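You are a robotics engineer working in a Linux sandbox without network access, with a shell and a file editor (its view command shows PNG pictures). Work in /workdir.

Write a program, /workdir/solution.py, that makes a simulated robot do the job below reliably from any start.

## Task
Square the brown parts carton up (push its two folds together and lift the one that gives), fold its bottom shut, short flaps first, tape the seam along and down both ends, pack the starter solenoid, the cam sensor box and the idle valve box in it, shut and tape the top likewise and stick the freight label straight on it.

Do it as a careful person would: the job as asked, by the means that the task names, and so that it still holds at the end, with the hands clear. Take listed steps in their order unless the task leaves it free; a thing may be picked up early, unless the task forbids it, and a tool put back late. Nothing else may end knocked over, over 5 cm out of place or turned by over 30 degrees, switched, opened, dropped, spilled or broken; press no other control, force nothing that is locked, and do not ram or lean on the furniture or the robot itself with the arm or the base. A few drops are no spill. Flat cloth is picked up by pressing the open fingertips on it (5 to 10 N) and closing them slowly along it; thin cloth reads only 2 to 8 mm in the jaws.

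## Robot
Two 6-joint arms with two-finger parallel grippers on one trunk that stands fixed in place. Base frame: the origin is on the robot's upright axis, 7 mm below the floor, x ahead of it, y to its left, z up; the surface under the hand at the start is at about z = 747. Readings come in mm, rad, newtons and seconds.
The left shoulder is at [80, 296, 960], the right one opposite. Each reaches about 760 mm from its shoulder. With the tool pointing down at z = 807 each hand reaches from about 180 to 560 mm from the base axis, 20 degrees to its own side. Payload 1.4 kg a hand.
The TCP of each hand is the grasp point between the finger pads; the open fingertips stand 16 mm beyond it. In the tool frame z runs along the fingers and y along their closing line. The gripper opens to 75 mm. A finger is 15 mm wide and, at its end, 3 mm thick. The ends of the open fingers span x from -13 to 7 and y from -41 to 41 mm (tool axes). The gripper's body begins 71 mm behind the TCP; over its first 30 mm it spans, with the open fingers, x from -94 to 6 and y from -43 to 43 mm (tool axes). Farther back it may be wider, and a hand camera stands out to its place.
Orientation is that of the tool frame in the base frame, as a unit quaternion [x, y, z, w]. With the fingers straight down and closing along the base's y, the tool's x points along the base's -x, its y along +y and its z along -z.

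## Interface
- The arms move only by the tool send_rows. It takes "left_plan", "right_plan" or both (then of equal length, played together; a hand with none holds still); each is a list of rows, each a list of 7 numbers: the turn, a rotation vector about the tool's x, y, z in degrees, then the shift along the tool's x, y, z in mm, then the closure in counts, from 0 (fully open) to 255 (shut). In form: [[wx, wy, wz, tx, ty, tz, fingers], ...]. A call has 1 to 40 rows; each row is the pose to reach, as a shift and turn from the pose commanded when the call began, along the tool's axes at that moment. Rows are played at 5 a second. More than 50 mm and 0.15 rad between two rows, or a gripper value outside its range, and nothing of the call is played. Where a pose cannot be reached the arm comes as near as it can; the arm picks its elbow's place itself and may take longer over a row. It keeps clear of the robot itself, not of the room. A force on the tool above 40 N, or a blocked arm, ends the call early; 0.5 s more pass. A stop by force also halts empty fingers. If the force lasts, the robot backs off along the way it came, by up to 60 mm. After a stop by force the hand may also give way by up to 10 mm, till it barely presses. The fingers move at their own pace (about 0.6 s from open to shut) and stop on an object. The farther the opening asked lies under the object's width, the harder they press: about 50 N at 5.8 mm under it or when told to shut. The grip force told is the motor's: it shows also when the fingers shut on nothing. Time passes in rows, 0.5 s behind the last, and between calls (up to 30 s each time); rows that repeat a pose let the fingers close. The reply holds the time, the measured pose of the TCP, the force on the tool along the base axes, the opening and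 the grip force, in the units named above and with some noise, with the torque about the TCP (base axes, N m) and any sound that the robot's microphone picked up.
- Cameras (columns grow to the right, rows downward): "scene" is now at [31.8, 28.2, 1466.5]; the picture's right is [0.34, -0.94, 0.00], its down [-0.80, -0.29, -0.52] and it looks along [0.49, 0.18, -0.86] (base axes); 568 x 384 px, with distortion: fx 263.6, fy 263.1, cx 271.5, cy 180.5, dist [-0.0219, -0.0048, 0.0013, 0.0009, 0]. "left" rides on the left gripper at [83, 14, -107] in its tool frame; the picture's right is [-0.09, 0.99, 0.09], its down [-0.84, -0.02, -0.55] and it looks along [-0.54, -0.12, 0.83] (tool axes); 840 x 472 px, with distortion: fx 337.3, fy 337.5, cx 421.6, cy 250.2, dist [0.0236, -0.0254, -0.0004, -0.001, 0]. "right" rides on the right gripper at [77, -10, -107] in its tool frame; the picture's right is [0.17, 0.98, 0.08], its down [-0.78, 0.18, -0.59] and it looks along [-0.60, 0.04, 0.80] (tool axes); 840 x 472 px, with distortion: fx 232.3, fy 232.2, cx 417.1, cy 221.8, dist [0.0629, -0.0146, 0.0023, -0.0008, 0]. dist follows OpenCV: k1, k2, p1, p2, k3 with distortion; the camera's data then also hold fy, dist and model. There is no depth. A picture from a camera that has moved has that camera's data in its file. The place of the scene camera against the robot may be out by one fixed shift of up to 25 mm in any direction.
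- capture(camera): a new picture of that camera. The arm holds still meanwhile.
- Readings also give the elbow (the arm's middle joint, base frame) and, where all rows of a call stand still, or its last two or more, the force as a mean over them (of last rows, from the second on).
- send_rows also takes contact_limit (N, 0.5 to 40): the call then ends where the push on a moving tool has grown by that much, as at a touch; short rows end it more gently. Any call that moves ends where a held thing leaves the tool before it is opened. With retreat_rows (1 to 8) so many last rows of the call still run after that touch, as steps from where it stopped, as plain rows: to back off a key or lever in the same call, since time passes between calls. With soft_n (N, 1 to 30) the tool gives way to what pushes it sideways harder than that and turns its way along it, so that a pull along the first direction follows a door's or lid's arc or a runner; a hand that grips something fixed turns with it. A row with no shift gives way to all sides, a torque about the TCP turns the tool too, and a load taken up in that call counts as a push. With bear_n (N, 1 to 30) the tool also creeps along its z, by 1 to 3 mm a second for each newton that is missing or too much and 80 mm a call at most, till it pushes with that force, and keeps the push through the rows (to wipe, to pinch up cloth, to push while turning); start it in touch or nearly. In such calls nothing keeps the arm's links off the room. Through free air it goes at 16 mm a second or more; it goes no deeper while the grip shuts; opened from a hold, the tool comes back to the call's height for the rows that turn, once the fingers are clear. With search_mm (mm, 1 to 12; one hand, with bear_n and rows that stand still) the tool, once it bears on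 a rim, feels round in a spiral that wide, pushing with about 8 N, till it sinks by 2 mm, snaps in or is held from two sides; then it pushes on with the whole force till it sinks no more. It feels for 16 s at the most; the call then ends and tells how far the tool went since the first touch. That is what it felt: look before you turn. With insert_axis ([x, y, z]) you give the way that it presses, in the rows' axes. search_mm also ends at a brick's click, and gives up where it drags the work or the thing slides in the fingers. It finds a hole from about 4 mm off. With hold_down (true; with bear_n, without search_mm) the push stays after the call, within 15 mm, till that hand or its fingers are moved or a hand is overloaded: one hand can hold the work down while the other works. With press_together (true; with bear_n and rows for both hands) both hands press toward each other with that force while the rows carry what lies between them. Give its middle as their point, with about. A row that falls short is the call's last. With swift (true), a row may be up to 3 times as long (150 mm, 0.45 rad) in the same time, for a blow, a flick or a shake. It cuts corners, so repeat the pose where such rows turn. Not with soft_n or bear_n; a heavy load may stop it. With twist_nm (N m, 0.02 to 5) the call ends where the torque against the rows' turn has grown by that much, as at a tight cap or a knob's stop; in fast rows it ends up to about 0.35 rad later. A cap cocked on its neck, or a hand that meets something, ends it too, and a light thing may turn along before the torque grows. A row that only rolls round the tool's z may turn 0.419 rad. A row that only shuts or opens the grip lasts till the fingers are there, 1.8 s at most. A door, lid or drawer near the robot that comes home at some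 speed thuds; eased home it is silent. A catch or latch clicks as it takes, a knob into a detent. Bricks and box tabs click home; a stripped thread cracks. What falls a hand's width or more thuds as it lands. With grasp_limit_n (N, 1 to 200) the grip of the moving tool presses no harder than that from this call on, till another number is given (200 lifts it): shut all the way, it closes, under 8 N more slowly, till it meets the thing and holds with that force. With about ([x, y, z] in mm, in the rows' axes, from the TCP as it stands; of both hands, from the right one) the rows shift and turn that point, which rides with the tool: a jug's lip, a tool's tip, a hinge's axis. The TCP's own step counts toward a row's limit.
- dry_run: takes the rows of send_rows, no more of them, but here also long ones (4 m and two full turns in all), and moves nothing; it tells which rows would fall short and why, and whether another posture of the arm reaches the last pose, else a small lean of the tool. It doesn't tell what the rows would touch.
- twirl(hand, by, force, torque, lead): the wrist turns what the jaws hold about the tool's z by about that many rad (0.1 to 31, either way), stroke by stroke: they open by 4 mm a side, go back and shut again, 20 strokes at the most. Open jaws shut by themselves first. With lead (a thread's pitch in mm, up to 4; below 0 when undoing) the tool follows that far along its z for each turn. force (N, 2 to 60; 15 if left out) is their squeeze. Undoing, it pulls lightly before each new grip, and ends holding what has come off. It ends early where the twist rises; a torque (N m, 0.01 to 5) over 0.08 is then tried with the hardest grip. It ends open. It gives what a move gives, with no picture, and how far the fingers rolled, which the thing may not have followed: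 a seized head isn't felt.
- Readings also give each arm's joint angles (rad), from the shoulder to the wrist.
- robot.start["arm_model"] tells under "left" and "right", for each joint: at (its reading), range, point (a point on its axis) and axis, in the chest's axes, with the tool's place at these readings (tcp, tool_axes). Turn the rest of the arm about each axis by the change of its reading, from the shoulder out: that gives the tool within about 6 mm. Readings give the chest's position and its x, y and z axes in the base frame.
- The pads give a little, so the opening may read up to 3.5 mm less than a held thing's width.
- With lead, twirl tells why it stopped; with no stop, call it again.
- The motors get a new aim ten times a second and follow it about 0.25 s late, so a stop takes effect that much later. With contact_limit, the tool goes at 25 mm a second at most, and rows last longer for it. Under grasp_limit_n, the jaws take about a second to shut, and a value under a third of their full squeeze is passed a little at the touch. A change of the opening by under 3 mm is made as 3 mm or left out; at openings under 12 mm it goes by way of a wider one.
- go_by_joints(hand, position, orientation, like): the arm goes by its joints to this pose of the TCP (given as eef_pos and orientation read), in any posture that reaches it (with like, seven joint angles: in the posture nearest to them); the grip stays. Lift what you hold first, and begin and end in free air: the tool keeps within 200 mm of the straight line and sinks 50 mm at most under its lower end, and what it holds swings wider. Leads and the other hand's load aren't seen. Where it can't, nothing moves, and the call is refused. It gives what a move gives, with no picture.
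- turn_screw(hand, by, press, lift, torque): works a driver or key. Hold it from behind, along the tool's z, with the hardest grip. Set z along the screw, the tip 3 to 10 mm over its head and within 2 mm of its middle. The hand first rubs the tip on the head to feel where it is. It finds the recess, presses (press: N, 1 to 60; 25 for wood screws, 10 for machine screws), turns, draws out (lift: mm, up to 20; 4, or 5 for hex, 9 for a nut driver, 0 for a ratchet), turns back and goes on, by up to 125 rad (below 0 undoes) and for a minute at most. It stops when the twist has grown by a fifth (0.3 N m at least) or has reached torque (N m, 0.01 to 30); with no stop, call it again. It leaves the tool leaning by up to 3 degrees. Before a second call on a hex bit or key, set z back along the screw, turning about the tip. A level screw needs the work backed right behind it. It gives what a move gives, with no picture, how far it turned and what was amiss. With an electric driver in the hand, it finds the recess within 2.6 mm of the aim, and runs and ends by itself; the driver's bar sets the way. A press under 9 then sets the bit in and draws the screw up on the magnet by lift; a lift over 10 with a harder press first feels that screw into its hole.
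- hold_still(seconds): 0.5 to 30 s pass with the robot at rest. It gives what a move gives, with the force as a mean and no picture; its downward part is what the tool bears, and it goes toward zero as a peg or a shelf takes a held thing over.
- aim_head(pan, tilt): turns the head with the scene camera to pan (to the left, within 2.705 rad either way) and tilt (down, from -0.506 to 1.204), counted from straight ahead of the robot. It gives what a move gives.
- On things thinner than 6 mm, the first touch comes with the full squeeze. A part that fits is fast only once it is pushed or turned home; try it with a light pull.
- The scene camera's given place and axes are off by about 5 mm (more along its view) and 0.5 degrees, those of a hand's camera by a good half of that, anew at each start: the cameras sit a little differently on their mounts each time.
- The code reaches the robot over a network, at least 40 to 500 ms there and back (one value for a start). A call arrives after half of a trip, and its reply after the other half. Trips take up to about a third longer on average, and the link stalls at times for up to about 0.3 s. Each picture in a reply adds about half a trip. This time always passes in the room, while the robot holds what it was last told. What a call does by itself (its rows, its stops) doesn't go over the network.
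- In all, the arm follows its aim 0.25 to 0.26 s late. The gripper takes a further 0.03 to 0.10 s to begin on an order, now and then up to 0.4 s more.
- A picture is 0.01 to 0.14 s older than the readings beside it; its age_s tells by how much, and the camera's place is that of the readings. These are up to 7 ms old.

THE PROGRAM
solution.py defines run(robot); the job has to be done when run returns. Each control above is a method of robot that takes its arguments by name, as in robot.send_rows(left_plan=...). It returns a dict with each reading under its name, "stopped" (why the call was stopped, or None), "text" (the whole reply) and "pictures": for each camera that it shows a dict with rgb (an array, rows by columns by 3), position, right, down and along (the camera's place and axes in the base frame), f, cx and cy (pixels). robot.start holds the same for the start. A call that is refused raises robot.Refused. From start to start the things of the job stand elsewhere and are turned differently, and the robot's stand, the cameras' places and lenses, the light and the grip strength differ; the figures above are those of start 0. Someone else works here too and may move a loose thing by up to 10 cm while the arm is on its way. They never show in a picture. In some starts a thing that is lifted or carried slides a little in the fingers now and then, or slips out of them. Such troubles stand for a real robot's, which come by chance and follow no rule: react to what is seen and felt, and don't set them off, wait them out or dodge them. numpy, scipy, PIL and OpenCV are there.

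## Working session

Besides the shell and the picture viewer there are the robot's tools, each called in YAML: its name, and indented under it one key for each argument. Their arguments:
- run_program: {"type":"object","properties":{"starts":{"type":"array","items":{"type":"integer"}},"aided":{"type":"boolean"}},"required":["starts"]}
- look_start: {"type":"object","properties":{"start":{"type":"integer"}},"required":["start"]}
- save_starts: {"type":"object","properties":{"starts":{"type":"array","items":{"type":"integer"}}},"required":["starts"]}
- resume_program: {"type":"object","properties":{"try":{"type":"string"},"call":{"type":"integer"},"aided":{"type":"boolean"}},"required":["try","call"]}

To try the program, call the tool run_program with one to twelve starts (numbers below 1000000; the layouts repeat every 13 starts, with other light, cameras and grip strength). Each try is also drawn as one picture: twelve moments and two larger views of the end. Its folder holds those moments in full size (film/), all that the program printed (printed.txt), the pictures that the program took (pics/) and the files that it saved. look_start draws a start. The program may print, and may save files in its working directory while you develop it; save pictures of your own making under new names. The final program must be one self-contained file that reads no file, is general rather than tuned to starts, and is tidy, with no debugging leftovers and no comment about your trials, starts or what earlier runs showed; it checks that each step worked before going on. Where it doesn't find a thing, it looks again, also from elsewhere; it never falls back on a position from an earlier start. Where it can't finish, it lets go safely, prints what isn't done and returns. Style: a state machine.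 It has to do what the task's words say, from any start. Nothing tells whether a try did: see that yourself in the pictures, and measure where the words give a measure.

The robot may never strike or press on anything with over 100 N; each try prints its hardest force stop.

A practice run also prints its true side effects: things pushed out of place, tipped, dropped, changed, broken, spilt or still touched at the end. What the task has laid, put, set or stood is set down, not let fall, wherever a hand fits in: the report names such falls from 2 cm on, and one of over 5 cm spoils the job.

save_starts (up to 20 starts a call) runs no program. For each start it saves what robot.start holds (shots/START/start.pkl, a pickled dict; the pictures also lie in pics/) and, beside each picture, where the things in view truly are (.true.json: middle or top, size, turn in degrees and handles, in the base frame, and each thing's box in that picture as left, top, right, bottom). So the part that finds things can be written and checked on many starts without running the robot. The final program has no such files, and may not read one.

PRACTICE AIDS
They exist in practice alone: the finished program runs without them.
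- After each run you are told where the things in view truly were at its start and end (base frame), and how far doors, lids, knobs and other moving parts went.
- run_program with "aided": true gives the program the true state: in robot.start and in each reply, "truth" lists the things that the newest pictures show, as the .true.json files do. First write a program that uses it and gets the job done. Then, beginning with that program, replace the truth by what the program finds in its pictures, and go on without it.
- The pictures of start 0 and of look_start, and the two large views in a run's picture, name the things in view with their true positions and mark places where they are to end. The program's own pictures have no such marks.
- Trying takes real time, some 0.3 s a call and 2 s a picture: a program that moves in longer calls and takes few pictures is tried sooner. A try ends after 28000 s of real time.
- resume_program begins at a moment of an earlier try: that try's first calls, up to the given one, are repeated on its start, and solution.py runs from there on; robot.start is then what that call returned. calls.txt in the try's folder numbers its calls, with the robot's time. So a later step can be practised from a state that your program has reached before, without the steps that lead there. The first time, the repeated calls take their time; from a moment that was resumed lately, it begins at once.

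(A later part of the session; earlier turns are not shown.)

```bash
cd /workdir && cat src/tape.py
```

```text
END, OVER = LENGTH / 2 + 2 + ROLLER_RADIUS, ROLLER_RADIUS
WALL_PUSH, SEAM_PUSH = 5.0, 8.5
HANDLE_BERTH = vec(-141, -16, 0, 45)
# Places that a stroke passes: the roller along and over the seam, and the handle's lean.
FIRST_HALF = ((-165, -48, 12), (-END, -48, 12), (-END, 30, 20), (-108, OVER, 35), (-45, OVER, 35))
SECOND_HALF = ((85, OVER, 45), (END, 26, 54), (END, -10, 54), (END, -60, 54), (160, -50, 50), (175, 60, 45))


def gun_grasp(along, tilt, face, roll=0):
    """The tool's pose in the axes of a gun that has rolled so far; with face 1 the hand's camera is on the roller's side."""
    return pose([along, -16, 0], rot(X, -roll) @ rot(Y, -tilt) @ frame(-UP, -face * Y))


TAPING_GRASP = gun_grasp(-28, 8, 1)


def gun_grasps(rig, gun, places):
    """The grasps by the handle, and the room that each leaves to take the gun from the bench at all these places."""
    alongs = (-54, -64) if gun.rest[1] else (-32, -45, -58, -71)
    choices = list(itertools.product(alongs, range(-30, 46, 15), (-1, 1)))
    G = np.array([gun_grasp(*choice, gun.rest[1]) for choice in choices])
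    ways = np.stack([pose(lift * UP) @ P @ G for P in places for lift in (0, 60)], 1)
    own = box_gap(moved(G, hand_balls(45)), gun.boxes(np.eye(4))[1:])
    spare = np.minimum(leeway(rig, "right", ways, ("gun", "arm", "bench"), 50), np.minimum(2.5 * own, 22))
    order = np.argsort(-spare - [0.05 * along - 0.05 * abs(tilt) for along, tilt, _ in choices], kind="stable")
    return G[order], spare[order]


def gun_grasp_for(rig, gun, places):
    """The best of those grasps, and its room."""
    return next(zip(*gun_grasps(rig, gun, places)))


def taping_grasp_room(rig, P):
    ways = np.array([[P @ TAPING_GRASP, pose(70 * UP) @ P @ TAPING_GRASP]])
    return leeway(rig, "right", ways, ("gun", "arm", "bench"), 55)[0]


def gun_stand(rig, gun):
    """A pose near the gun's own in which it lies ready to be gripped for taping."""
    def at(x, y, yaw):
        return pose([x, y, gun.P[2, 3]], rot(UP, yaw))

    def rooms(place):
        yield taping_grasp_room(rig, at(*place))
        yield on_bench(rig, *place[:2]) - 30
        yield min(footing(rig, gun.boxes(blend(gun.P, at(*place), s)), ("gun",)) for s in (0.4, 0.7, 1))
        yield gun_grasp_for(rig, gun, [gun.P, blend(gun.P, at(*place), 0.5), at(*place)])[1]

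    places = places_round(vec(430, -570, 32), range(-120, 91, 30), range(-30, 121, 30), range(-16, 33, 8))
    return at(*roomiest(places, rooms, 14)[0])


def lift_gun(rig, gun, G):
    travel(rig, "right", pose(60 * UP) @ gun.P @ G, closure(55), rest=3)
    gun.confirm(rig, "right")
    descend(rig, "right", gun.P @ G)
    rig.grip(right=SHUT)
    if abs(rig.opening("right") - np.abs(G[:3, 1]) @ (0, 22, 28)) > 6:
        raise Failed("the fingers missed the tape gun's handle")
    gun.hold(rig, "right", G)


def grasp_seen(rig, gun, G):
    """How the gun really sits in the hand, by the hub of its roll in the hand's camera."""
    view = rig.look("right")
    held = rig.tool("right") @ inv(G)
    shades = against_bench(view, rig.table, *held[:2, 3], 300)
    likely = np.where(hidden_by_arms(rig, view, False), np.nan, gun.paint(shades)).astype(np.float32)

    def slid(x):
        return pose(G[:3, 3] + x[:3], rot(Y, x[3])) @ pose(-G[:3, 3])

    x, share = fit_outline([(view, likely)], lambda x: gun.shape(held @ slid(x), 1.0)[:1], np.zeros(4), (8, 2, 2, 2.5),
                           (30, 16, 8, 4, 2.5))
    return inv(slid(x)) @ G if share > 0.5 else G


def lay_gun(rig, gun, P, G):
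    rig.move(speed=80, rest=2, right=P @ G)
    rig.arms["right"].take()
    gun.lay(rig, P)
    rig.grip(right=closure(55))
    rig.move(right=pose(60 * UP) @ P @ G)


def draw_gun_out(rig, gun):
    return draw_out(rig, gun, lambda P: gun_grasp_for(rig, gun, [P])[1])


def move_gun(rig, gun, goal):
    """Moves the gun on the bench as far toward the goal as one grip allows, or else draws it within reach."""
    for share in (1, 0.6, 0.35):
        G, room = gun_grasp_for(rig, gun, [blend(gun.P, goal, s * share) for s in (0, 0.5, 1)])
        if room > 4:
            break
    else:
        if draw_gun_out(rig, gun):
            return
        raise Failed("the tape gun is out of reach")
    goal = blend(gun.P, goal, share)
    lift_gun(rig, gun, G)
    rig.move(right=[pose(15 * UP) @ P @ G for P in (gun.P, goal)])
    lay_gun(rig, gun, goal, G)


def roll_gun(rig, gun):
    """Takes a gun that has fallen on a wrong side and tips it a quarter turn toward its plate. False if it cannot."""
    (edge, angle), (G, spare) = gun.rest, gun_grasps(rig, gun, [gun.P])
    G, sense = G[spare > 4], -np.sign(angle)
    lies = [gun.rolled(edge, angle + sense * by) for by in (0, 25, 50, 68 if angle % 180 else 78, 90)]

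    def at(x, y, yaw):
        return pose([x, y, rig.table], rot(UP, yaw)) @ lies

    def ways(place):
        tools = [P @ G for P in at(*place)[:-1]]
        return np.stack([pose(40 * UP) @ tools[0], *tools, pose(10 * UP) @ tools[-1] @ BACK], 1)

    def room(place):
        way = ways(place)
        return np.minimum(leeway(rig, "right", way, ("gun", "arm", "bench"), 50),
                          4 * (moved(way[:, -2], hand_balls(48)) @ vec(0, 0, 1, -1) - rig.table).min(1) + 20)

    def rooms(place):
        yield min(on_bench(rig, *apply(P, gun.middle)[:2]) for P in at(*place)) - 110
        yield min(footing(rig, gun.boxes(P), ("gun",)) for P in at(*place)[::4]) - 20
        yield room(place).max()

    if not len(G):
        return False
    place, best = roomiest(places_round(vec(520, -480, 0), range(-120, 161, 40), range(-80, 121, 40), range(-180, 180, 20)), rooms, 12)
    if best <= 0:
        return False
    k = np.argmax(np.minimum(room(place), 12))
    above, *way, away = ways(place)[k]
    lift_gun(rig, gun, G[k])
    rig.move(right=pose(40 * UP) @ gun.P @ G[k])
    travel(rig, "right", above)
    gun.P = at(*place)[0]
    gun.hold(rig, "right", G[k])
    rig.move(speed=110, rest=2, right=way)
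    rig.arms["right"].take()
    gun.lay(rig, at(*place)[-1])
    rig.grip(right=closure(48))
    rig.move(speed=80, right=away)
    park(rig, "right")
    find(rig, gun)
    return True


def right_gun(rig, gun):
    """Finds the gun if it has got lost, and lays it on its plate again if it has fallen otherwise."""
    if gun.lost:
        find(rig, gun)
    for _ in range(5):
        if gun.rest[1] and not (roll_gun(rig, gun) or draw_gun_out(rig, gun)):
            break
    if gun.rest[1]:
        raise Failed("the tape gun lies on a wrong side")


def ready_gun(rig, gun):
    """Sees to it that the gun lies out of the carton's way, ready to be gripped for taping."""
    right_gun(rig, gun)
    for _ in range(5):
        if taping_grasp_room(rig, gun.P) < 6 or gun.P[1, 3] > -430:
            move_gun(rig, gun, gun_stand(rig, gun))
    park(rig)


def seam(carton):
    """Axes on the middle of the upper face, x along the seam toward the left."""
    along = carton.K[:3, 0] * np.sign(carton.K[1, 0])
    return pose(carton.K[:3, 3] + (HEIGHT / 2 + 2) * UP, rot(UP, heading(along)))


def gun_at(S, along, up, lean):
    """The gun's pose with its roller at a place in the seam's axes S and its handle leaning."""
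    R = rot(Y, lean) @ np.column_stack([-UP, -X, Y])
    return S @ pose(vec(along, 0, up) - R @ ROLLER, R)


def taping_arm(rig, S, G, places):
    """The balls of the right arm and the gun at these places of a stroke, and its joints' least margin."""
    q, margin = rig.arms["right"].joints(np.array([gun_at(S, *place) @ G for place in places]))
    gun = moved(inv(G), np.vstack([Gun.balls(), HANDLE_BERTH]))
    return arm_balls(rig.arms["right"], q, np.vstack([hand_balls(22), gun])), margin.min()


def flap_hold(S, along, up, tilt=52.0):
    """The left hand astride the seam, its fingers' sloped edges on both long flaps."""
    return S @ tip_at(vec(along, 0, up), rot(Y, tilt) @ frame(-UP, -Y), TIP)


def steadying(rig, S, G):
    """Where the left fingertips best hold the carton down while the last end is taped, and the room that leaves.

    They stand on their edges where they can, since the flat of a finger digs into the card."""
    left, taping = rig.arms["left"], taping_arm(rig, S, G, SECOND_HALF)[0]
    R = attitudes(S[:3, :3] @ vec(-0.35, 0.6, -0.7), 25, 8, 15)
    tools = np.concatenate([tip_at(apply(S, [along, -65, 0]), R, TIP) for along in (10, 40, 70)])
    (down, margin), (above, margin_above) = left.joints(tools), left.joints(tools @ BACK)
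    margin = np.minimum(margin, margin_above + 0.05)
    spare = np.minimum(100 * margin, 4 * (moved(tools, behind_tips()) @ vec(0, 0, 1, -1) - S[2, 3]).min(1) + 12)
    good = spare > 0
    spare[good] = np.minimum(spare[good], clearance(rig, "left", down[good], ("carton", "gun", "arm"), 0) + 12)
    for q, right in ((down, taping.reshape(-1, 4)), (above, taping[[0, -1]].reshape(-1, 4))):
        spare[good] = np.minimum(spare[good], ball_gap(arm_balls(left, q[good], hand_balls(0)), right))
    off_middle = np.linalg.norm((tools @ np.r_[TIP, 1])[:, :3] - S[:3, 3], axis=1)
    best = np.argmax(np.minimum(spare, 23) - 0.1 * off_middle - 14 * np.abs(tools[:, 2, 1]))
    return tools[best], spare[best]


def stroke_rooms(rig, S, G):
    """The rooms that the arms have while they tape the seam S with the gun gripped at G."""
    taping, margin = taping_arm(rig, S, G, FIRST_HALF + SECOND_HALF)
    yield 100 * margin
    yield box_gap(taping, [box for name, boxes in rig.room.items() if name not in ("carton", "gun") for box in boxes]).min()
    holds = np.array([flap_hold(S, *place) for place in ((45, 3, 34), (45, 0), (100, 3), (155, 70), (45, 85))])
    yield leeway(rig, "left", holds[None], ("carton", "gun", "arm"), 50)[0]
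    holding = arm_balls(rig.arms["left"], rig.arms["left"].joints(holds)[0], hand_balls(50))
    yield ball_gap(holding[[0, 0, 1, 1, 2]], taping[:5]).min() - 12
    yield steadying(rig, S, G)[1] - 5


def taping_rooms(rig, carton, end):
    yield footing(rig, carton.boxes())
    yield from stroke_rooms(rig, seam(carton), TAPING_GRASP)
    for side in LONG_SIDES:
        if carton.flaps(end)[side] < 15:
            yield bend_plan(rig, carton, end, side)[0] + 3


class Stroke:
    """One strip of tape: up the far end, along the seam S and down the near end, the gun gripped at G."""

    def __init__(self, rig, gun, S):
        self.rig, self.gun, self.S, self.G = rig, gun, S, TAPING_GRASP
        self.hold = None

    def check_grasp(self):
        self.G = grasp_seen(self.rig, self.gun, self.G)
        self.gun.hold(self.rig, "right", self.G)

    def roller(self):
        return apply(inv(self.S) @ self.rig.tool("right") @ inv(self.G), ROLLER)

    def key(self, along, up, lean, ahead=0.0, down=0.0, yaw=0.0):
        A = gun_at(self.S @ pose(along * X, rot(UP, yaw)), 0, up, lean)
        return pushing(A @ self.G, ahead * self.S[:3, 0] - down * UP, apply(A, ROLLER))

    def press(self, T, down, ahead=0.0):
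        return pushing(T, ahead * self.S[:3, 0] - down * UP, apply(T, TIP))

    def go(self, *keys):
        """Moves the roller while the left hand, if it holds the carton, pushes back. True if tape was heard to run."""
        ways = {"right": [self.key(*key) for key in keys]}
        if self.hold is not None:
            ways["left"] = [self.press(self.hold, 17, -0.9 * (*key, 0)[3]) for key in keys]
        self.rig.move(speed=70, rest=2, **ways)
        return "rip" in self.rig.heard

    def settle(self, along, up, lean):
        """Brings the roller to a place in free air against the joints' friction; gives the place to ask for."""
        asked = vec(along, 0, up)
        for _ in range(3):
            miss = (vec(along, 0, up) - self.roller()) * [1, 0, 1]
            if np.abs(miss).max() < 2.5:
                break
            asked += np.clip(miss, -8, 8)
            self.go((asked[0], asked[2], lean))
        return asked[0], asked[2]

    def shut_flaps(self):
        rig = self.rig
        reach_for_carton(rig, "right", self.key(*FIRST_HALF[0])[0], SHUT)
        travel(rig, "left", flap_hold(self.S, 45, 85), OPEN, rest=0)
        for up, width, force in ((45, 75, 2), (25, 64, 8), (0, 50, 15)):
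            self.hold = flap_hold(self.S, 45, up)
            rig.move(speed=70, grips={"left": closure(width)}, left=self.press(self.hold, force))

    def up_the_far_end(self):
        self.hold = flap_hold(self.S, 45, 3, 34)
        self.check_grasp()
        self.go(FIRST_HALF[0])
        if not (self.go(FIRST_HALF[1], (*FIRST_HALF[1], WALL_PUSH))
                or any(self.go((-END, -45, 12, WALL_PUSH + 1, 0, yaw)) for yaw in (3.5, -3.5, 7, -7))):
            self.go(*FIRST_HALF[1::-1])
            raise Failed("the tape does not stick to the far end")
        self.go((-END, -25, 12, WALL_PUSH))
        for up in (0, 8):
            if self.go((-END, up, 12, WALL_PUSH)):
                break
        wall = self.roller()[0] - 2
        self.S = self.S @ pose((wall + END) * X)
        self.go((-END - 5, up, 12))
        self.hold = flap_hold(self.S, 45, 0)
        self.go((-END - 5, 32, 22), (-109, 30, 35))

    def along_the_seam(self):
        rig = self.rig
        for edge in (-108, -104, -100):
            along, _ = self.settle(edge, 26, 35)
            if self.go((along, OVER + 4, 35), (along, OVER, 35, 0, 5.5)) and self.roller()[2] > 5:
                break
            self.go((-END - 8, 0, 30), (-END - 5, 32, 30), (edge + 4, 30, 35))
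        else:
            raise Failed("the roller finds no hold on the seam")
        self.go((along + 6, OVER, 35, 0.5, SEAM_PUSH), (-75, OVER, 35, 1, SEAM_PUSH))
        self.hold = None
        rig.move(speed=80, right=self.key(-45, OVER, 35, 1, SEAM_PUSH),
                 left=[self.press(flap_hold(self.S, *place), force) for *place, force in ((100, 3, 10), (130, 12, 0), (155, 70, 0))])
        park(rig, "left")
        self.go((85, OVER, 45, 1, SEAM_PUSH))

    def down_the_near_end(self):
        rig = self.rig
        T, _ = steadying(rig, self.S, self.G)
        travel(rig, "left", T @ BACK, SHUT)
        rig.move(speed=100, left=[T, self.press(T, 15)])
        self.hold = T
        asked = 85
        for edge in (106, 110):
            asked += edge - self.roller()[0]
            if self.go((asked, OVER, 50, 1, 6.5)) and self.roller()[0] > 102:
                break
        self.go((108, OVER + 4, 50), (110, 28, 52), (END + 9, 26, 54), (END + 7, -6, 54))
        for edge in (-8, -12, -17):
            _, up = self.settle(END + 6, edge, 54)
            self.go((END, up, 54), (END, up - 3, 54, -3.5), (END, up - 13, 54, -WALL_PUSH))
            if self.roller()[2] < -8:
                break
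            self.go((END + 8, up, 54))
        self.go((END, -58, 54, -WALL_PUSH))
        self.go((END, -58, 54), *SECOND_HALF[-2:])
        cut, self.hold = "snap" in rig.heard, None
        rig.move(left=[T, T @ BACK])
        park(rig, "left")
        if not cut:
            raise Failed("the tape was not heard to part at the near end")


def seam_gapes(rig, carton):
    """Whether the carton's dark inside shows between the long flaps."""
    view, shades, _ = survey(rig)
    brightness = pick(shades, view.project(apply(seam(carton), patch(0, 0, 0, 110, 70, 5)))[None])[..., 2]
    return np.percentile(brightness, 75) - np.percentile(brightness, 5) > 1.3


def tape(rig, carton, gun, end):
    """Takes the gun, shuts the long flaps and lays one strip. Gives the grasp by which the gun is still held."""
    stroke = Stroke(rig, gun, seam(carton))
    lift_gun(rig, gun, stroke.G)
    rig.move(rest=3, right=pose(70 * UP) @ gun.P @ stroke.G)
    stroke.check_grasp()
    stroke.shut_flaps()
    stroke.up_the_far_end()
    carton.square, carton.flaps(end)[:] = 90.0, 90
    carton.become(rig, carton)
    stroke.along_the_seam()
    stroke.down_the_near_end()
    return stroke.G
```

```bash
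cd /workdir && cat src/find.py
```

```text
BROWN, AMBER, RED = (0.2, 0.3), (0.3, 0.45), (0.5, 0.03)
BLUE, YELLOW, BRASS = (-0.22, -0.27), (0.17, 0.65), (0.08, 0.25)
ROLLER, ROLLER_RADIUS = vec(149, -51, 0), 12.5
LABEL, FEEDER, OVERHANG = vec(114, 76, 0.4), vec(118, 120, 75), 24.0


class Thing:
    """Something on the bench: its pose P, `level` above the bench, and its scale against the nominal size.

    Each kind tells its colour, its solids of that colour, the marks that find it and the boxes that it fills."""
    area, yaws, least, stretch, overhang = (190, 760, -300, 520), range(0, 360, 10), 0.8, 1e-3, 400
    hand, middle = "left", np.zeros(3)

    def __init__(self, name, colour, level):
        self.name, self.colour, self.level = name, colour, level
        self.P, self.scale, self.plainness, self.lost = None, 1.0, 1.0, True

    def paint(self, shades):
        return likeness(shades, self.colour)

    def shape(self, P, scale):
        return [apply(P, scale * solid) for solid in self.solids]

    def presence(self, view, likely):
        """How much of the thing's place shows its colour; NaN if the place is hidden."""
        inside = likely[silhouette(view, self.shape(self.P, self.scale)) > 0]
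        return np.nanmean(inside) if np.isfinite(inside).sum() > 0.3 * len(inside) else np.nan

    def guess(self, rig, view, shades, hidden):
        """The score of the likeliest place on the bench, its x, y and yaw, and the map of the thing's colour."""
        own = np.where(hidden | off_bench(rig, view, self.overhang), 0, self.paint(shades)).astype(np.float32)
        dark, bare = (np.where(hidden, blank, image).astype(np.float32)
                      for image, blank in ((darkness(shades), 0), (bareness(shades), 0.6)))
        return *search(view, rig.table, self.area, self.yaws, self.marks(own, dark, bare)), own

    def locate(self, rig, view, shades, hidden):
        """Looks for the thing all over the bench, but not at the hidden pixels. False if it is not there."""
        score, (x, y, yaw), own = self.guess(rig, view, shades, hidden)
        if score < self.least:
            return False
        self.P = pose([x, y, rig.table + self.scale * self.level], rot(UP, yaw))
        own[hidden] = np.nan
        self.fit(rig, view, shades, own, 0.3, (5, 3, 2))
        self.plainness, self.lost = self.presence(view, own), False
        self.lay(rig, self.P)
        return True

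    def lay(self, rig, P):
        self.P, rig.things[self.name], rig.room[self.name] = P, self, self.boxes(P)

    def hold(self, rig, hand, G):
        """Notes that a hand has taken the thing off the bench, with the tool at G in the thing's axes."""
        rig.room.pop(self.name, None)
        rig.arms[hand].take(moved(inv(G), self.balls()), self.weight, apply(inv(G), self.middle), self.P @ G)

    def confirm(self, rig, camera):
        """Takes a last look before the thing is gripped, and corrects its pose by that."""
        view = rig.look(camera)
        shades = against_bench(view, rig.table, *self.P[:2, 3], 170)
        own = np.where(hidden_by_arms(rig, view), np.nan, self.paint(shades)).astype(np.float32)
        fits = self.fit(rig, view, shades, own, 0.55, (5, 3, 2) if camera == "scene" else (16, 9, 5, 2.5))
        self.lay(rig, self.P)
        self.lost = self.presence(view, own) < (0.35 if fits else 0.6) * self.plainness
        if self.lost:
            raise Failed(f"the {self.name} is no longer where it was")

    def fit(self, rig, view, shades, own, least, reaches):
        """Sets the thing where the picture shows its outline, if at least that share of the outline fits."""
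        def placed(x):
            scale = 1 + np.clip(x[3], -0.12, 0.12)
            return pose([*(self.P[:2, 3] + x[:2]), rig.table + scale * self.level], rot(UP, x[2]) @ self.P[:3, :3]), scale

        x, share = self.match(view, shades, own, placed, [vec(0, 0, yaw, 0) for yaw in self.turns], reaches)
        if share >= least:
            self.P, self.scale = placed(x)
        return share >= least

    def match(self, view, shades, own, placed, starts, reaches):
        return max((fit_outline([(view, own)], lambda x: self.shape(*placed(x)), start, (10, 10, 12, self.stretch), reaches)
                    for start in starts), key=lambda fit: fit[1], default=(None, 0))


class Part(Thing):
    """A thing to pack, with the squeeze that it takes, about what it weighs and how deep it is gripped."""
    stretch, turns, overhang = 0.04, (0, -25, 25, 55, 90, -55), 60

    def __init__(self, name, colour, size, squeeze, weight, bite):
        super().__init__(name, colour, size[2] / 2)
        self.nominal, self.squeeze, self.weight, self.bite = vec(*size), squeeze, weight, bite
        self.solids = box_edges([(np.eye(4), self.nominal)])

    @property
    def size(self):
        return self.scale * self.nominal

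    @property
    def crown(self):
        return (self.size[2] / 2 - 1) * UP

    @property
    def gape(self):
        return min(self.size[1] + 24, 75)

    def marks(self, own, dark, bare):
        length, width, height = self.nominal
        around = rim(0, 0, height / 2, length + 50, width + 50)
        return [(own, 1, patch(0, 0, height / 2, length - 10, width - 10)), (own, -0.5, around), (bare, 0.5, around)]

    def boxes(self, P):
        return [(P, self.size)]

    def balls(self):
        return outline_balls(self.boxes(np.eye(4)), 0.0)

    def grasp(self, along, tilt, lean=0.0, deeper=0.0):
        place = np.multiply.outer(along, X) + np.multiply.outer((self.size[2] / 2 - self.bite) * (1 - deeper), UP)
        return pose(place, rot(X, lean) @ rot(Y, tilt) @ frame(-UP, -Y))


class Solenoid(Part):
    """A brass can between a dark flange and a black cap; x points toward the cap, and P keeps the fingers off the flange."""
    turns, least, overhang = range(0, 360, 30), 1.2, -5

    def __init__(self):
        super().__init__("starter solenoid", BRASS, (98, 46, 46), 30, 4.5, 20)
        self.solids = [drum_edges(pose(-6 * X) @ turn(Y, 90), 22, 50)]

    def match(self, view, shades, own, placed, starts, reaches):
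        drums = ((-44, 7, 16, -0.3), (-6, 22, 50, 1), (25, 20, 12, -1))
        pieces = [(drum_edges(pose(x * X) @ turn(Y, 90), radius, length)[:48, 0], tone) for x, radius, length, tone in drums]
        pieces.append((CORNERS * (5, 50, 46) - 33.5 * X, -1))

        def drawn(x):
            P, scale = placed(x)
            eye = apply(inv(P), view.T[:3, 3])[0]
            return [(apply(P, scale * points), tone)
                    for points, tone in sorted(pieces, key=lambda piece: -np.abs(piece[0][:, 0] - eye).min())]

        x, edges = fit_drawing(view, shades, own, apply(self.P, CORNERS * (130, 130, 50)), drawn, starts, (7, 7, 14, 0.02))
        return x, 1.6 * edges

    def marks(self, own, dark, bare):
        around = rim(-6, 0, 23, 130, 84)
        return [(own, 1, patch(-6, 0, 23, 40, 36, 10)), (dark, 0.4, patch(27, 0, 23, 0, 30, 8)),
                (dark, 0.15, patch(-38, 0, 23, 0, 44, 11)), (own, -0.3, around), (bare, 0.6, around)]


class Gun(Thing):
    """The tape gun, x pointing from its handle to its roller and z away from the side plate that it ought to lie on."""
    area, yaws, turns, least = (130, 850, -720, -160), range(0, 360, 6), (0,), 0.75
    hand, weight, middle = "right", 4.4, vec(22, -5, -3)
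    handle, = box_edges([(pose([-81, -16, 0]), (133, 22, 28))])
    roll, roller = drum_edges(pose([43.5, 10.5, 0]), 54, 50), drum_edges(pose(ROLLER), ROLLER_RADIUS, 50)
    hubs = [drum_edges(pose([43.5, 10.5, z]), 36.7, 0.1) for z in (26, -26)]
    plate = np.array([[x, y, -29] for x, y in ((-38, -27), (-38, 25), (70, 25), (152, -46), (146, -57))])
    # How it can come to rest: the direction of the edge that it has rolled over, and by how much.
    RESTS = ((0, 0), (20.8, -90), (20.8, -180), (-7, 90))

    @staticmethod
    def balls():
        return np.array([[x, -16, 0, 17] for x in range(-135, -20, 22)]
                        + [[43.5 + 30 * cosd(a), 10.5 + 30 * sind(a), 0, 28] for a in range(0, 360, 45)]
                        + [[-141, -16, 0, 20], [105, -30, 0, 22], [*ROLLER, ROLLER_RADIUS]], float)

    def __init__(self):
        super().__init__("gun", RED, 29.0)
        self.come_to(self.RESTS[0])

    def rolled(self, edge, angle):
        """Its pose over the bench when it has rolled by an angle over that edge, which lies along x."""
        R = rot(X, angle) @ rot(UP, -edge)
        return pose(-min((solid @ R[2]).min() for solid in (self.handle, self.roll, self.roller, self.plate)) * UP, R)

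    def come_to(self, rest):
        lie = self.rolled(*rest)
        self.rest, self.level, self.solids = rest, lie[2, 3], self.hubs[:rest[1] == 0] + [self.handle]
        self.crown = vec(43.5, 10.5, 0) + 54 * lie[2, :3] if rest[1] % 180 else vec(30, 2, 26 * lie[2, 2])

    def agreement(self, view, votes, P):
        """How many pixels' votes for red and for tape speak for the pose P, and what share of its pixels that is."""
        eye = apply(inv(P), view.T[:3, 3])
        groups = {-81: [(self.handle, 1)], 43: [(self.roll, 2), (self.hubs[int(eye[2] < 0)], 1)], 149: [(self.roller, 2)]}
        pieces = [piece for x in sorted(groups, key=lambda x: -abs(x - eye[0])) for piece in groups[x]]
        drawing = np.zeros((view.h, view.w), np.uint8)
        for solid, colour in pieces + [(self.plate, 0)] * int(eye[2] < 0):
            drawing[silhouette(view, [apply(P, solid)]) > 0] = colour
        red, tape = votes[0][drawing == 1].sum(), votes[1][drawing == 2].sum()
        return red + tape, (min(red, tape) > 0) * (red + tape) / (np.count_nonzero(drawing) + 100)

    @staticmethod
    def votes(shades, own):
        return [np.where(np.isnan(own), 0, 2 * likely - 0.8) for likely in (own, likeness(shades, AMBER))]

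    def match(self, view, shades, own, placed, starts, reaches):
        if not self.rest[1]:
            return super().match(view, shades, own, placed, starts, reaches)
        votes = self.votes(shades, own)
        x = minimize(lambda x: -self.agreement(view, votes, placed(np.r_[x, 0])[0])[0], np.zeros(3), method="Nelder-Mead",
                     options={"initial_simplex": np.vstack([np.zeros(3), np.diag([10, 10, 6])]), "maxfev": 50}).x
        return np.r_[x, 0], 2 * self.agreement(view, votes, placed(np.r_[x, 0])[0])[1]

    def locate(self, rig, view, shades, hidden):
        """Tries each way of resting where it suits the picture best."""
        own = np.where(hidden | off_bench(rig, view, self.overhang), np.nan, self.paint(shades)).astype(np.float32)
        red, tape = votes = self.votes(shades, own)
        spots = [(red, weight, (x, y, 0)) for x in range(-136, -20, 22) for weight, y in ((1, -16), (-0.3, -46), (-0.3, 14))]
        spots += [(tape, 0.7, (43.5 + 46 * cosd(a), 10.5 + 46 * sind(a), 0)) for a in range(0, 360, 45)]
        spots += [(red, -1, (-162, -16, 0)), (tape, 1, ROLLER)]
        before, guesses = (self.rest, self.P), []
        for rest, half in itertools.product(self.RESTS, (0, 180)):
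            self.come_to(rest)
            lie = self.rolled(*rest)
            marks = [(image, weight, apply(lie, [spot])) for image, weight, spot in spots]
            x, y, yaw = search(view, rig.table, self.area, range(half, half + 180, 6), marks)[1]
            self.P = pose([x, y, rig.table], rot(UP, yaw)) @ lie
            self.fit(rig, view, shades, own, 0.3, (8, 4, 2.5))
            guesses.append((*self.agreement(view, votes, self.P), rest, self.P))
        self.come_to(self.RESTS[0])
        flat = super().locate(rig, view, shades, hidden)
        count, share, rest, P = max(guesses, key=lambda guess: guess[0])
        if flat and (not rest[1] or 1.2 * self.agreement(view, votes, self.P)[0] > count):
            return True
        fallen = rest[1] != 0 and share > 0.2
        rest, self.P = (rest, P) if fallen else before
        self.come_to(rest)
        if fallen:
            self.plainness, self.lost = self.presence(view, own), False
            self.lay(rig, P)
        return fallen

    def marks(self, own, dark, bare):
        return [(own, 0.8, patch(43.5, 10.5, 55, 50, 50, 12)), (own, -0.4, rim(43.5, 10.5, 55, 88, 88)),
                (own, 0.6, patch(-75, -16, 37, 110, 0, 10)), (own, -0.3, rim(-95, -16, 33, 140, 70))]

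    def boxes(self, P):
        return [(P @ pose([-82, -16, 0]), (134, 24, 40)), (P @ pose([43.5, 10.5, -2]), (109, 109, 54)),
                (P @ pose([125, -35, -2]), (74, 58, 54))]


class Feeder(Thing):
    """The dark feeder; P is the middle of the white label on it, x pointing away from the label's free end."""
    area, yaws, turns, least = (350, 860, -200, 520), range(-70, 71, 5), (0,), 0.41

    def __init__(self):
        super().__init__("feeder", None, FEEDER[2] + 1)
        self.solids = box_edges([(np.eye(4), LABEL)])

    def paint(self, shades):
        return np.clip(1.4 * shades[..., 2] + 0.2, 0, 1)

    def marks(self, own, dark, bare):
        margin = np.vstack([patch(30, 50, 75, 90, 0), patch(30, -50, 75, 90, 0), patch(71, 0, 75, 0, 70)])
        return [(own * bare, 1, patch(0, 0, 76, 104, 64)), (own, -1, margin)]

    def boxes(self, P):
        return [(P @ pose([OVERHANG + (FEEDER[0] - LABEL[0]) / 2, 0, -1 - FEEDER[2] / 2]), FEEDER),
                (P @ pose(-self.level / 2 * UP), LABEL + self.level * UP)]


class Leaflet(Thing):
    """The leaning board, known by its rows of brown drawings; P is the middle of its front foot."""
    area, yaws, turns, least = (450, 900, -600, 120), range(-51, 40, 3), (), 0.25

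    def __init__(self):
        super().__init__("leaflet", None, 0.0)
        self.solids = box_edges(self.boxes(np.eye(4)))

    def paint(self, shades):
        return np.clip(shades @ vec(0.7, 0.7, -0.7), 0, 1.5).astype(np.float32)

    def marks(self, own, dark, bare):
        marks = []
        for z, drawings, gaps in ((52, (-125, -68, 85, 125), (-165, -28, 45, 168)), (136, (-45, 52, 150), (-143, 2, 104, 192)),
                                  (211, (-143, -45, 52, 150), (-93, 3, 102))):
            marks += [(own, sign / 3, np.array([[0.36 * z, y, z] for y in ys])) for sign, ys in ((1, drawings), (-1, gaps))]
        return marks + [(own, 0.2, patch(4, 0, 10, 0, 380, 40)), (own, -0.2, patch(-10, 0, 0, 0, 380, 40))]

    def boxes(self, P):
        return [(P @ turn(Y, 20) @ pose([20, 0, 141]), (40, 420, 282))]


def new_parts():
    """The parts, in the order in which they are packed."""
    return [Solenoid(), Part("cam sensor box", BLUE, (100, 45, 40), 12, 1.2, 11),
            Part("idle valve box", YELLOW, (75, 55, 50), 12, 1.5, 9)]


def on_bench(rig, x, y):
    """How far a point lies inside the bench's outline."""
    return cv2.pointPolygonTest(rig.outline, (float(x), float(y)), True)


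def off_bench(rig, view, margin):
    """The pixels that look past the bench by more than the margin."""
    outline = rig.outline[:, 0]
    sides = ConvexHull(outline + margin * np.sign(outline - outline.mean(0))).equations
    pixels = np.stack(np.meshgrid(np.arange(1.5, view.w, 4), np.arange(1.5, view.h, 4)), -1)
    beyond = (view.on_level(pixels, rig.table)[..., :2] @ sides[:, :2].T + sides[:, 2]).max(-1) > 0
    return cv2.resize((beyond | (view.rays(pixels)[..., 2] >= 0)).astype(np.uint8), (view.w, view.h)) > 0


def covered(rig, view, names):
    """The pixels behind the things of those names."""
    return silhouette(view, [apply(T, CORNERS * np.add(size, 6)) for name in names for T, size in rig.room.get(name, ())]) > 0


def survey(rig):
    """A picture of the whole bench, its tones, and the pixels that the arms hide."""
    view = rig.look()
    return view, against_bench(view, rig.table, 500, -100, 300), hidden_by_arms(rig, view)


def seek(rig, thing, view, shades, arms):
    others = [name for name in (*rig.things, "carton") if name != thing.name]
    return thing.locate(rig, view, shades, arms | covered(rig, view, others))


def look_down_on(rig, hand, x, y):
    """Like `survey`, but of one part of the bench and by a hand's camera."""
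    mount = rig.arms[hand].mount
    sight, aims = mount[:3, :3] @ unit((0, -0.36, 1)), attitudes(-UP, 61, 12, 20)
    tools = tip_at(vec(x, y, rig.table), aims @ frame(sight, Y).T, mount[:3, 3] + 400 * sight)
    _, (T,) = handiest(rig, tools[:, None], 75, np.minimum(tools[:, 2, 3] - rig.table - 110, 25),
                       "a part of the bench cannot be looked at", -60 * aims[:, 2, 2], (hand,), ())
    travel(rig, hand, T, OPEN, rest=3)
    view = rig.look(hand)
    return view, against_bench(view, rig.table, x, y, 200), hidden_by_arms(rig, view)


def seek_all_over(rig, thing):
    """Looks for a thing with the head, and then spot by spot with a hand's camera, the likeliest spot first."""
    sight = survey(rig)
    found = seek(rig, thing, *sight)
    likeliest = thing.guess(rig, *sight)[1][:2]
    near, far, right, left = thing.area
    spots = patch((near + far) / 2, (right + left) / 2, 0, far - near - 200, left - right - 200, 200)[:, :2]
    for spot in sorted([likeliest, *spots], key=lambda spot: np.linalg.norm(spot - likeliest)):
        with suppress(Failed):
            found = found or (seek(rig, thing, *look_down_on(rig, thing.hand, *spot))
                              and seek(rig, thing, *look_down_on(rig, thing.hand, *thing.P[:2, 3])))
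    park(rig)
    return found


def find(rig, thing):
    if not seek_all_over(rig, thing):
        raise Failed(f"the {thing.name} is nowhere to be seen")


def draw_out(rig, thing, grip_room):
    """Slides a thing, by the shut fingertips on its crown, to where grip_room(its pose) is wide. False if it cannot."""
    crown, hand, skip = apply(thing.P, thing.crown), thing.hand, (thing.name,)
    tools = tip_at(crown, attitudes(-UP, 60, 12, 20), TIP)
    upright = np.minimum(4 * (moved(tools, behind_tips()) @ vec(0, 0, 1, -1) - crown[2]).min(1) + 10, -20 * tools[:, 2, 2])
    clear = min(footing(rig, thing.boxes(thing.P), skip), 8)

    def ways(shift):
        return np.stack([pose(step) @ tools for step in (40 * UP, 0 * UP, shift / 2, shift, shift + 40 * UP)], 1)

    def spare(shift):
        return np.minimum(leeway(rig, hand, ways(shift), (*skip, "arm"), 0), upright)

    def rooms(shift):
        yield on_bench(rig, *(crown + shift)[:2]) - 50
        yield 3 * (min(footing(rig, thing.boxes(pose(s * shift) @ thing.P), skip) for s in (0.2, 0.45, 0.7, 1)) - clear) + 20
        yield grip_room(pose(shift) @ thing.P)
        yield 1.5 * spare(shift).max()

    shift, room = roomiest(places_round(np.zeros(3), range(-280, 121, 40), range(-160, 201, 40), 0)[1:], rooms, 18)
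    if room < 5:
        return False
    above, *way, _ = ways(shift)[np.argmax(spare(shift))]
    down = 3 + 1.4 * thing.weight
    travel(rig, hand, above, SHUT)
    thing.lost = True
    rig.move(speed=55, rest=2, **{hand: [way[0], pushing(way[0], -down * UP)] + [
        pushing(T, 0.35 * (down + thing.weight) * unit(shift) - down * UP, apply(T, TIP)) for T in way]})
    rig.move(speed=80, **{hand: [rig.tool(hand), pose(40 * UP) @ rig.tool(hand)]})
    thing.lay(rig, pose(shift) @ thing.P)
    park(rig, hand)
    find(rig, thing)
    return True


def card_map(rig, view, shades, arms):
    return view, np.where(arms | covered(rig, view, rig.things), np.nan, likeness(shades, BROWN)).astype(np.float32)


def fit_carton(found, carton):
    """The carton as the map shows it, and the share of its outline that fits."""
    flaps = np.r_[carton.bottom, carton.top]
    skew = 0 if carton.square < 5 or carton.bottom.min() > 80 else 8 if carton.bottom.max() < 15 else 3
    spread = np.r_[25, 25, 8, skew, 5 * ((flaps > 15) & (flaps < 80))]
    free = spread > 0

    def changed(x):
        d = np.zeros(12)
        d[free] = x
        rise = WIDTH / 2 * abs(carton.K[2, 1]) * (sind(carton.square + d[3]) - sind(carton.square))
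        return Carton(pose(rise * UP) @ carton.shifted(*d[:3]), carton.square + d[3], carton.bottom + d[4:8], carton.top + d[8:])

    x, share = fit_outline([found], lambda x: box_edges(changed(x).boxes()), np.zeros(free.sum()), spread[free])
    return changed(x), share


def search_carton(rig, found, carton, reach, swing):
    """The carton shifted and turned to where most of it is card-coloured."""
    (x, y, z), (view, likely) = carton.K[:3, 3], found
    boxes = carton.boxes(pose([0, 0, z - rig.table], carton.K[:3, :3]))
    points = outline_balls([(T, 0.9 * np.array(size)) for T, size in boxes])[::2, :3]
    points[:, 2] = 12 * np.round(points[:, 2] / 12)
    marks = [(np.nan_to_num(likely, nan=0.3), np.mean(points[:, 2] == level), points[points[:, 2] == level])
             for level in np.unique(points[:, 2])]
    _, place = search(view, rig.table, (x - reach, x + reach, y - reach, y + reach), range(-swing, swing + 1, 4), marks)
    return carton.at(carton.shifted(*(place - [x, y, 0])))


def find_flat_carton(rig, view, shades, arms):
    """The flat carton, searched for on the bench before the robot, its bottom flaps toward the robot."""
    found = card_map(rig, view, shades, arms)
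    carton = search_carton(rig, found, opened(rig, (450, -80, -90), 2), 240, 60)
    for _ in range(2):
        carton, share = fit_carton(found, carton)
    if share < 0.5:
        raise Failed("the flat carton is nowhere to be seen")
    carton.become(rig, carton)
    rig.card_seen = found[1]
    return carton


def relook(rig, carton, *others):
    """Parks the arms and brings the carton and the things up to date. Of other shapes that the carton may have,
    the one that fits best is taken; gives its number, 0 for the expected one."""
    park(rig)
    view, shades, arms = sight = survey(rig)
    found = card_map(rig, *sight)
    fits = [fit_carton(found, shape) for shape in (carton, *others)]
    if max(share for _, share in fits) < 0.7:
        wide = [fit_carton(found, search_carton(rig, found, shape, 200, 48)) for shape in (carton, *others)]
        fits = [max(pair, key=lambda fit: fit[1]) for pair in zip(fits, wide)]
    fits = [fit_carton(found, shape) for shape, _ in fits]
    best = int(np.argmax([share + 0.05 * (k == 0) for k, (_, share) in enumerate(fits)]))
    if fits[best][1] < 0.5:
        raise Failed("the carton does not look as it should")
    carton.become(rig, fits[best][0])
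    rig.card_seen = found[1]
    for thing in list(rig.things.values()):
        likely = np.where(arms | covered(rig, view, ["carton"]), np.nan, thing.paint(shades))
        if thing.turns and thing.presence(view, likely) < 0.75 * thing.plainness:
            near = silhouette(view, [apply(T, CORNERS * np.add(size, (300, 300, 0))) for T, size in thing.boxes(thing.P)])
            seek(rig, thing, view, shades, arms | (near == 0))
    return best


def reach_for_carton(rig, hand, T, grip):
    """Takes a hand to a pose by the carton, and makes sure that the carton has stayed where it was meanwhile."""
    travel(rig, hand, T, grip, rest=0)
    view, likely = card_map(rig, *survey(rig))
    near = cv2.dilate(covered(rig, view, ["carton"]).astype(np.uint8), np.ones((41, 41))) > 0
    fresh = (likely > 0.75) & (rig.card_seen < 0.25) & near & ~covered(rig, view, ["carton"])
    if cv2.erode(fresh.astype(np.uint8), np.ones((3, 3))).sum() > 40:
        raise Failed("the carton is no longer where it was")
```

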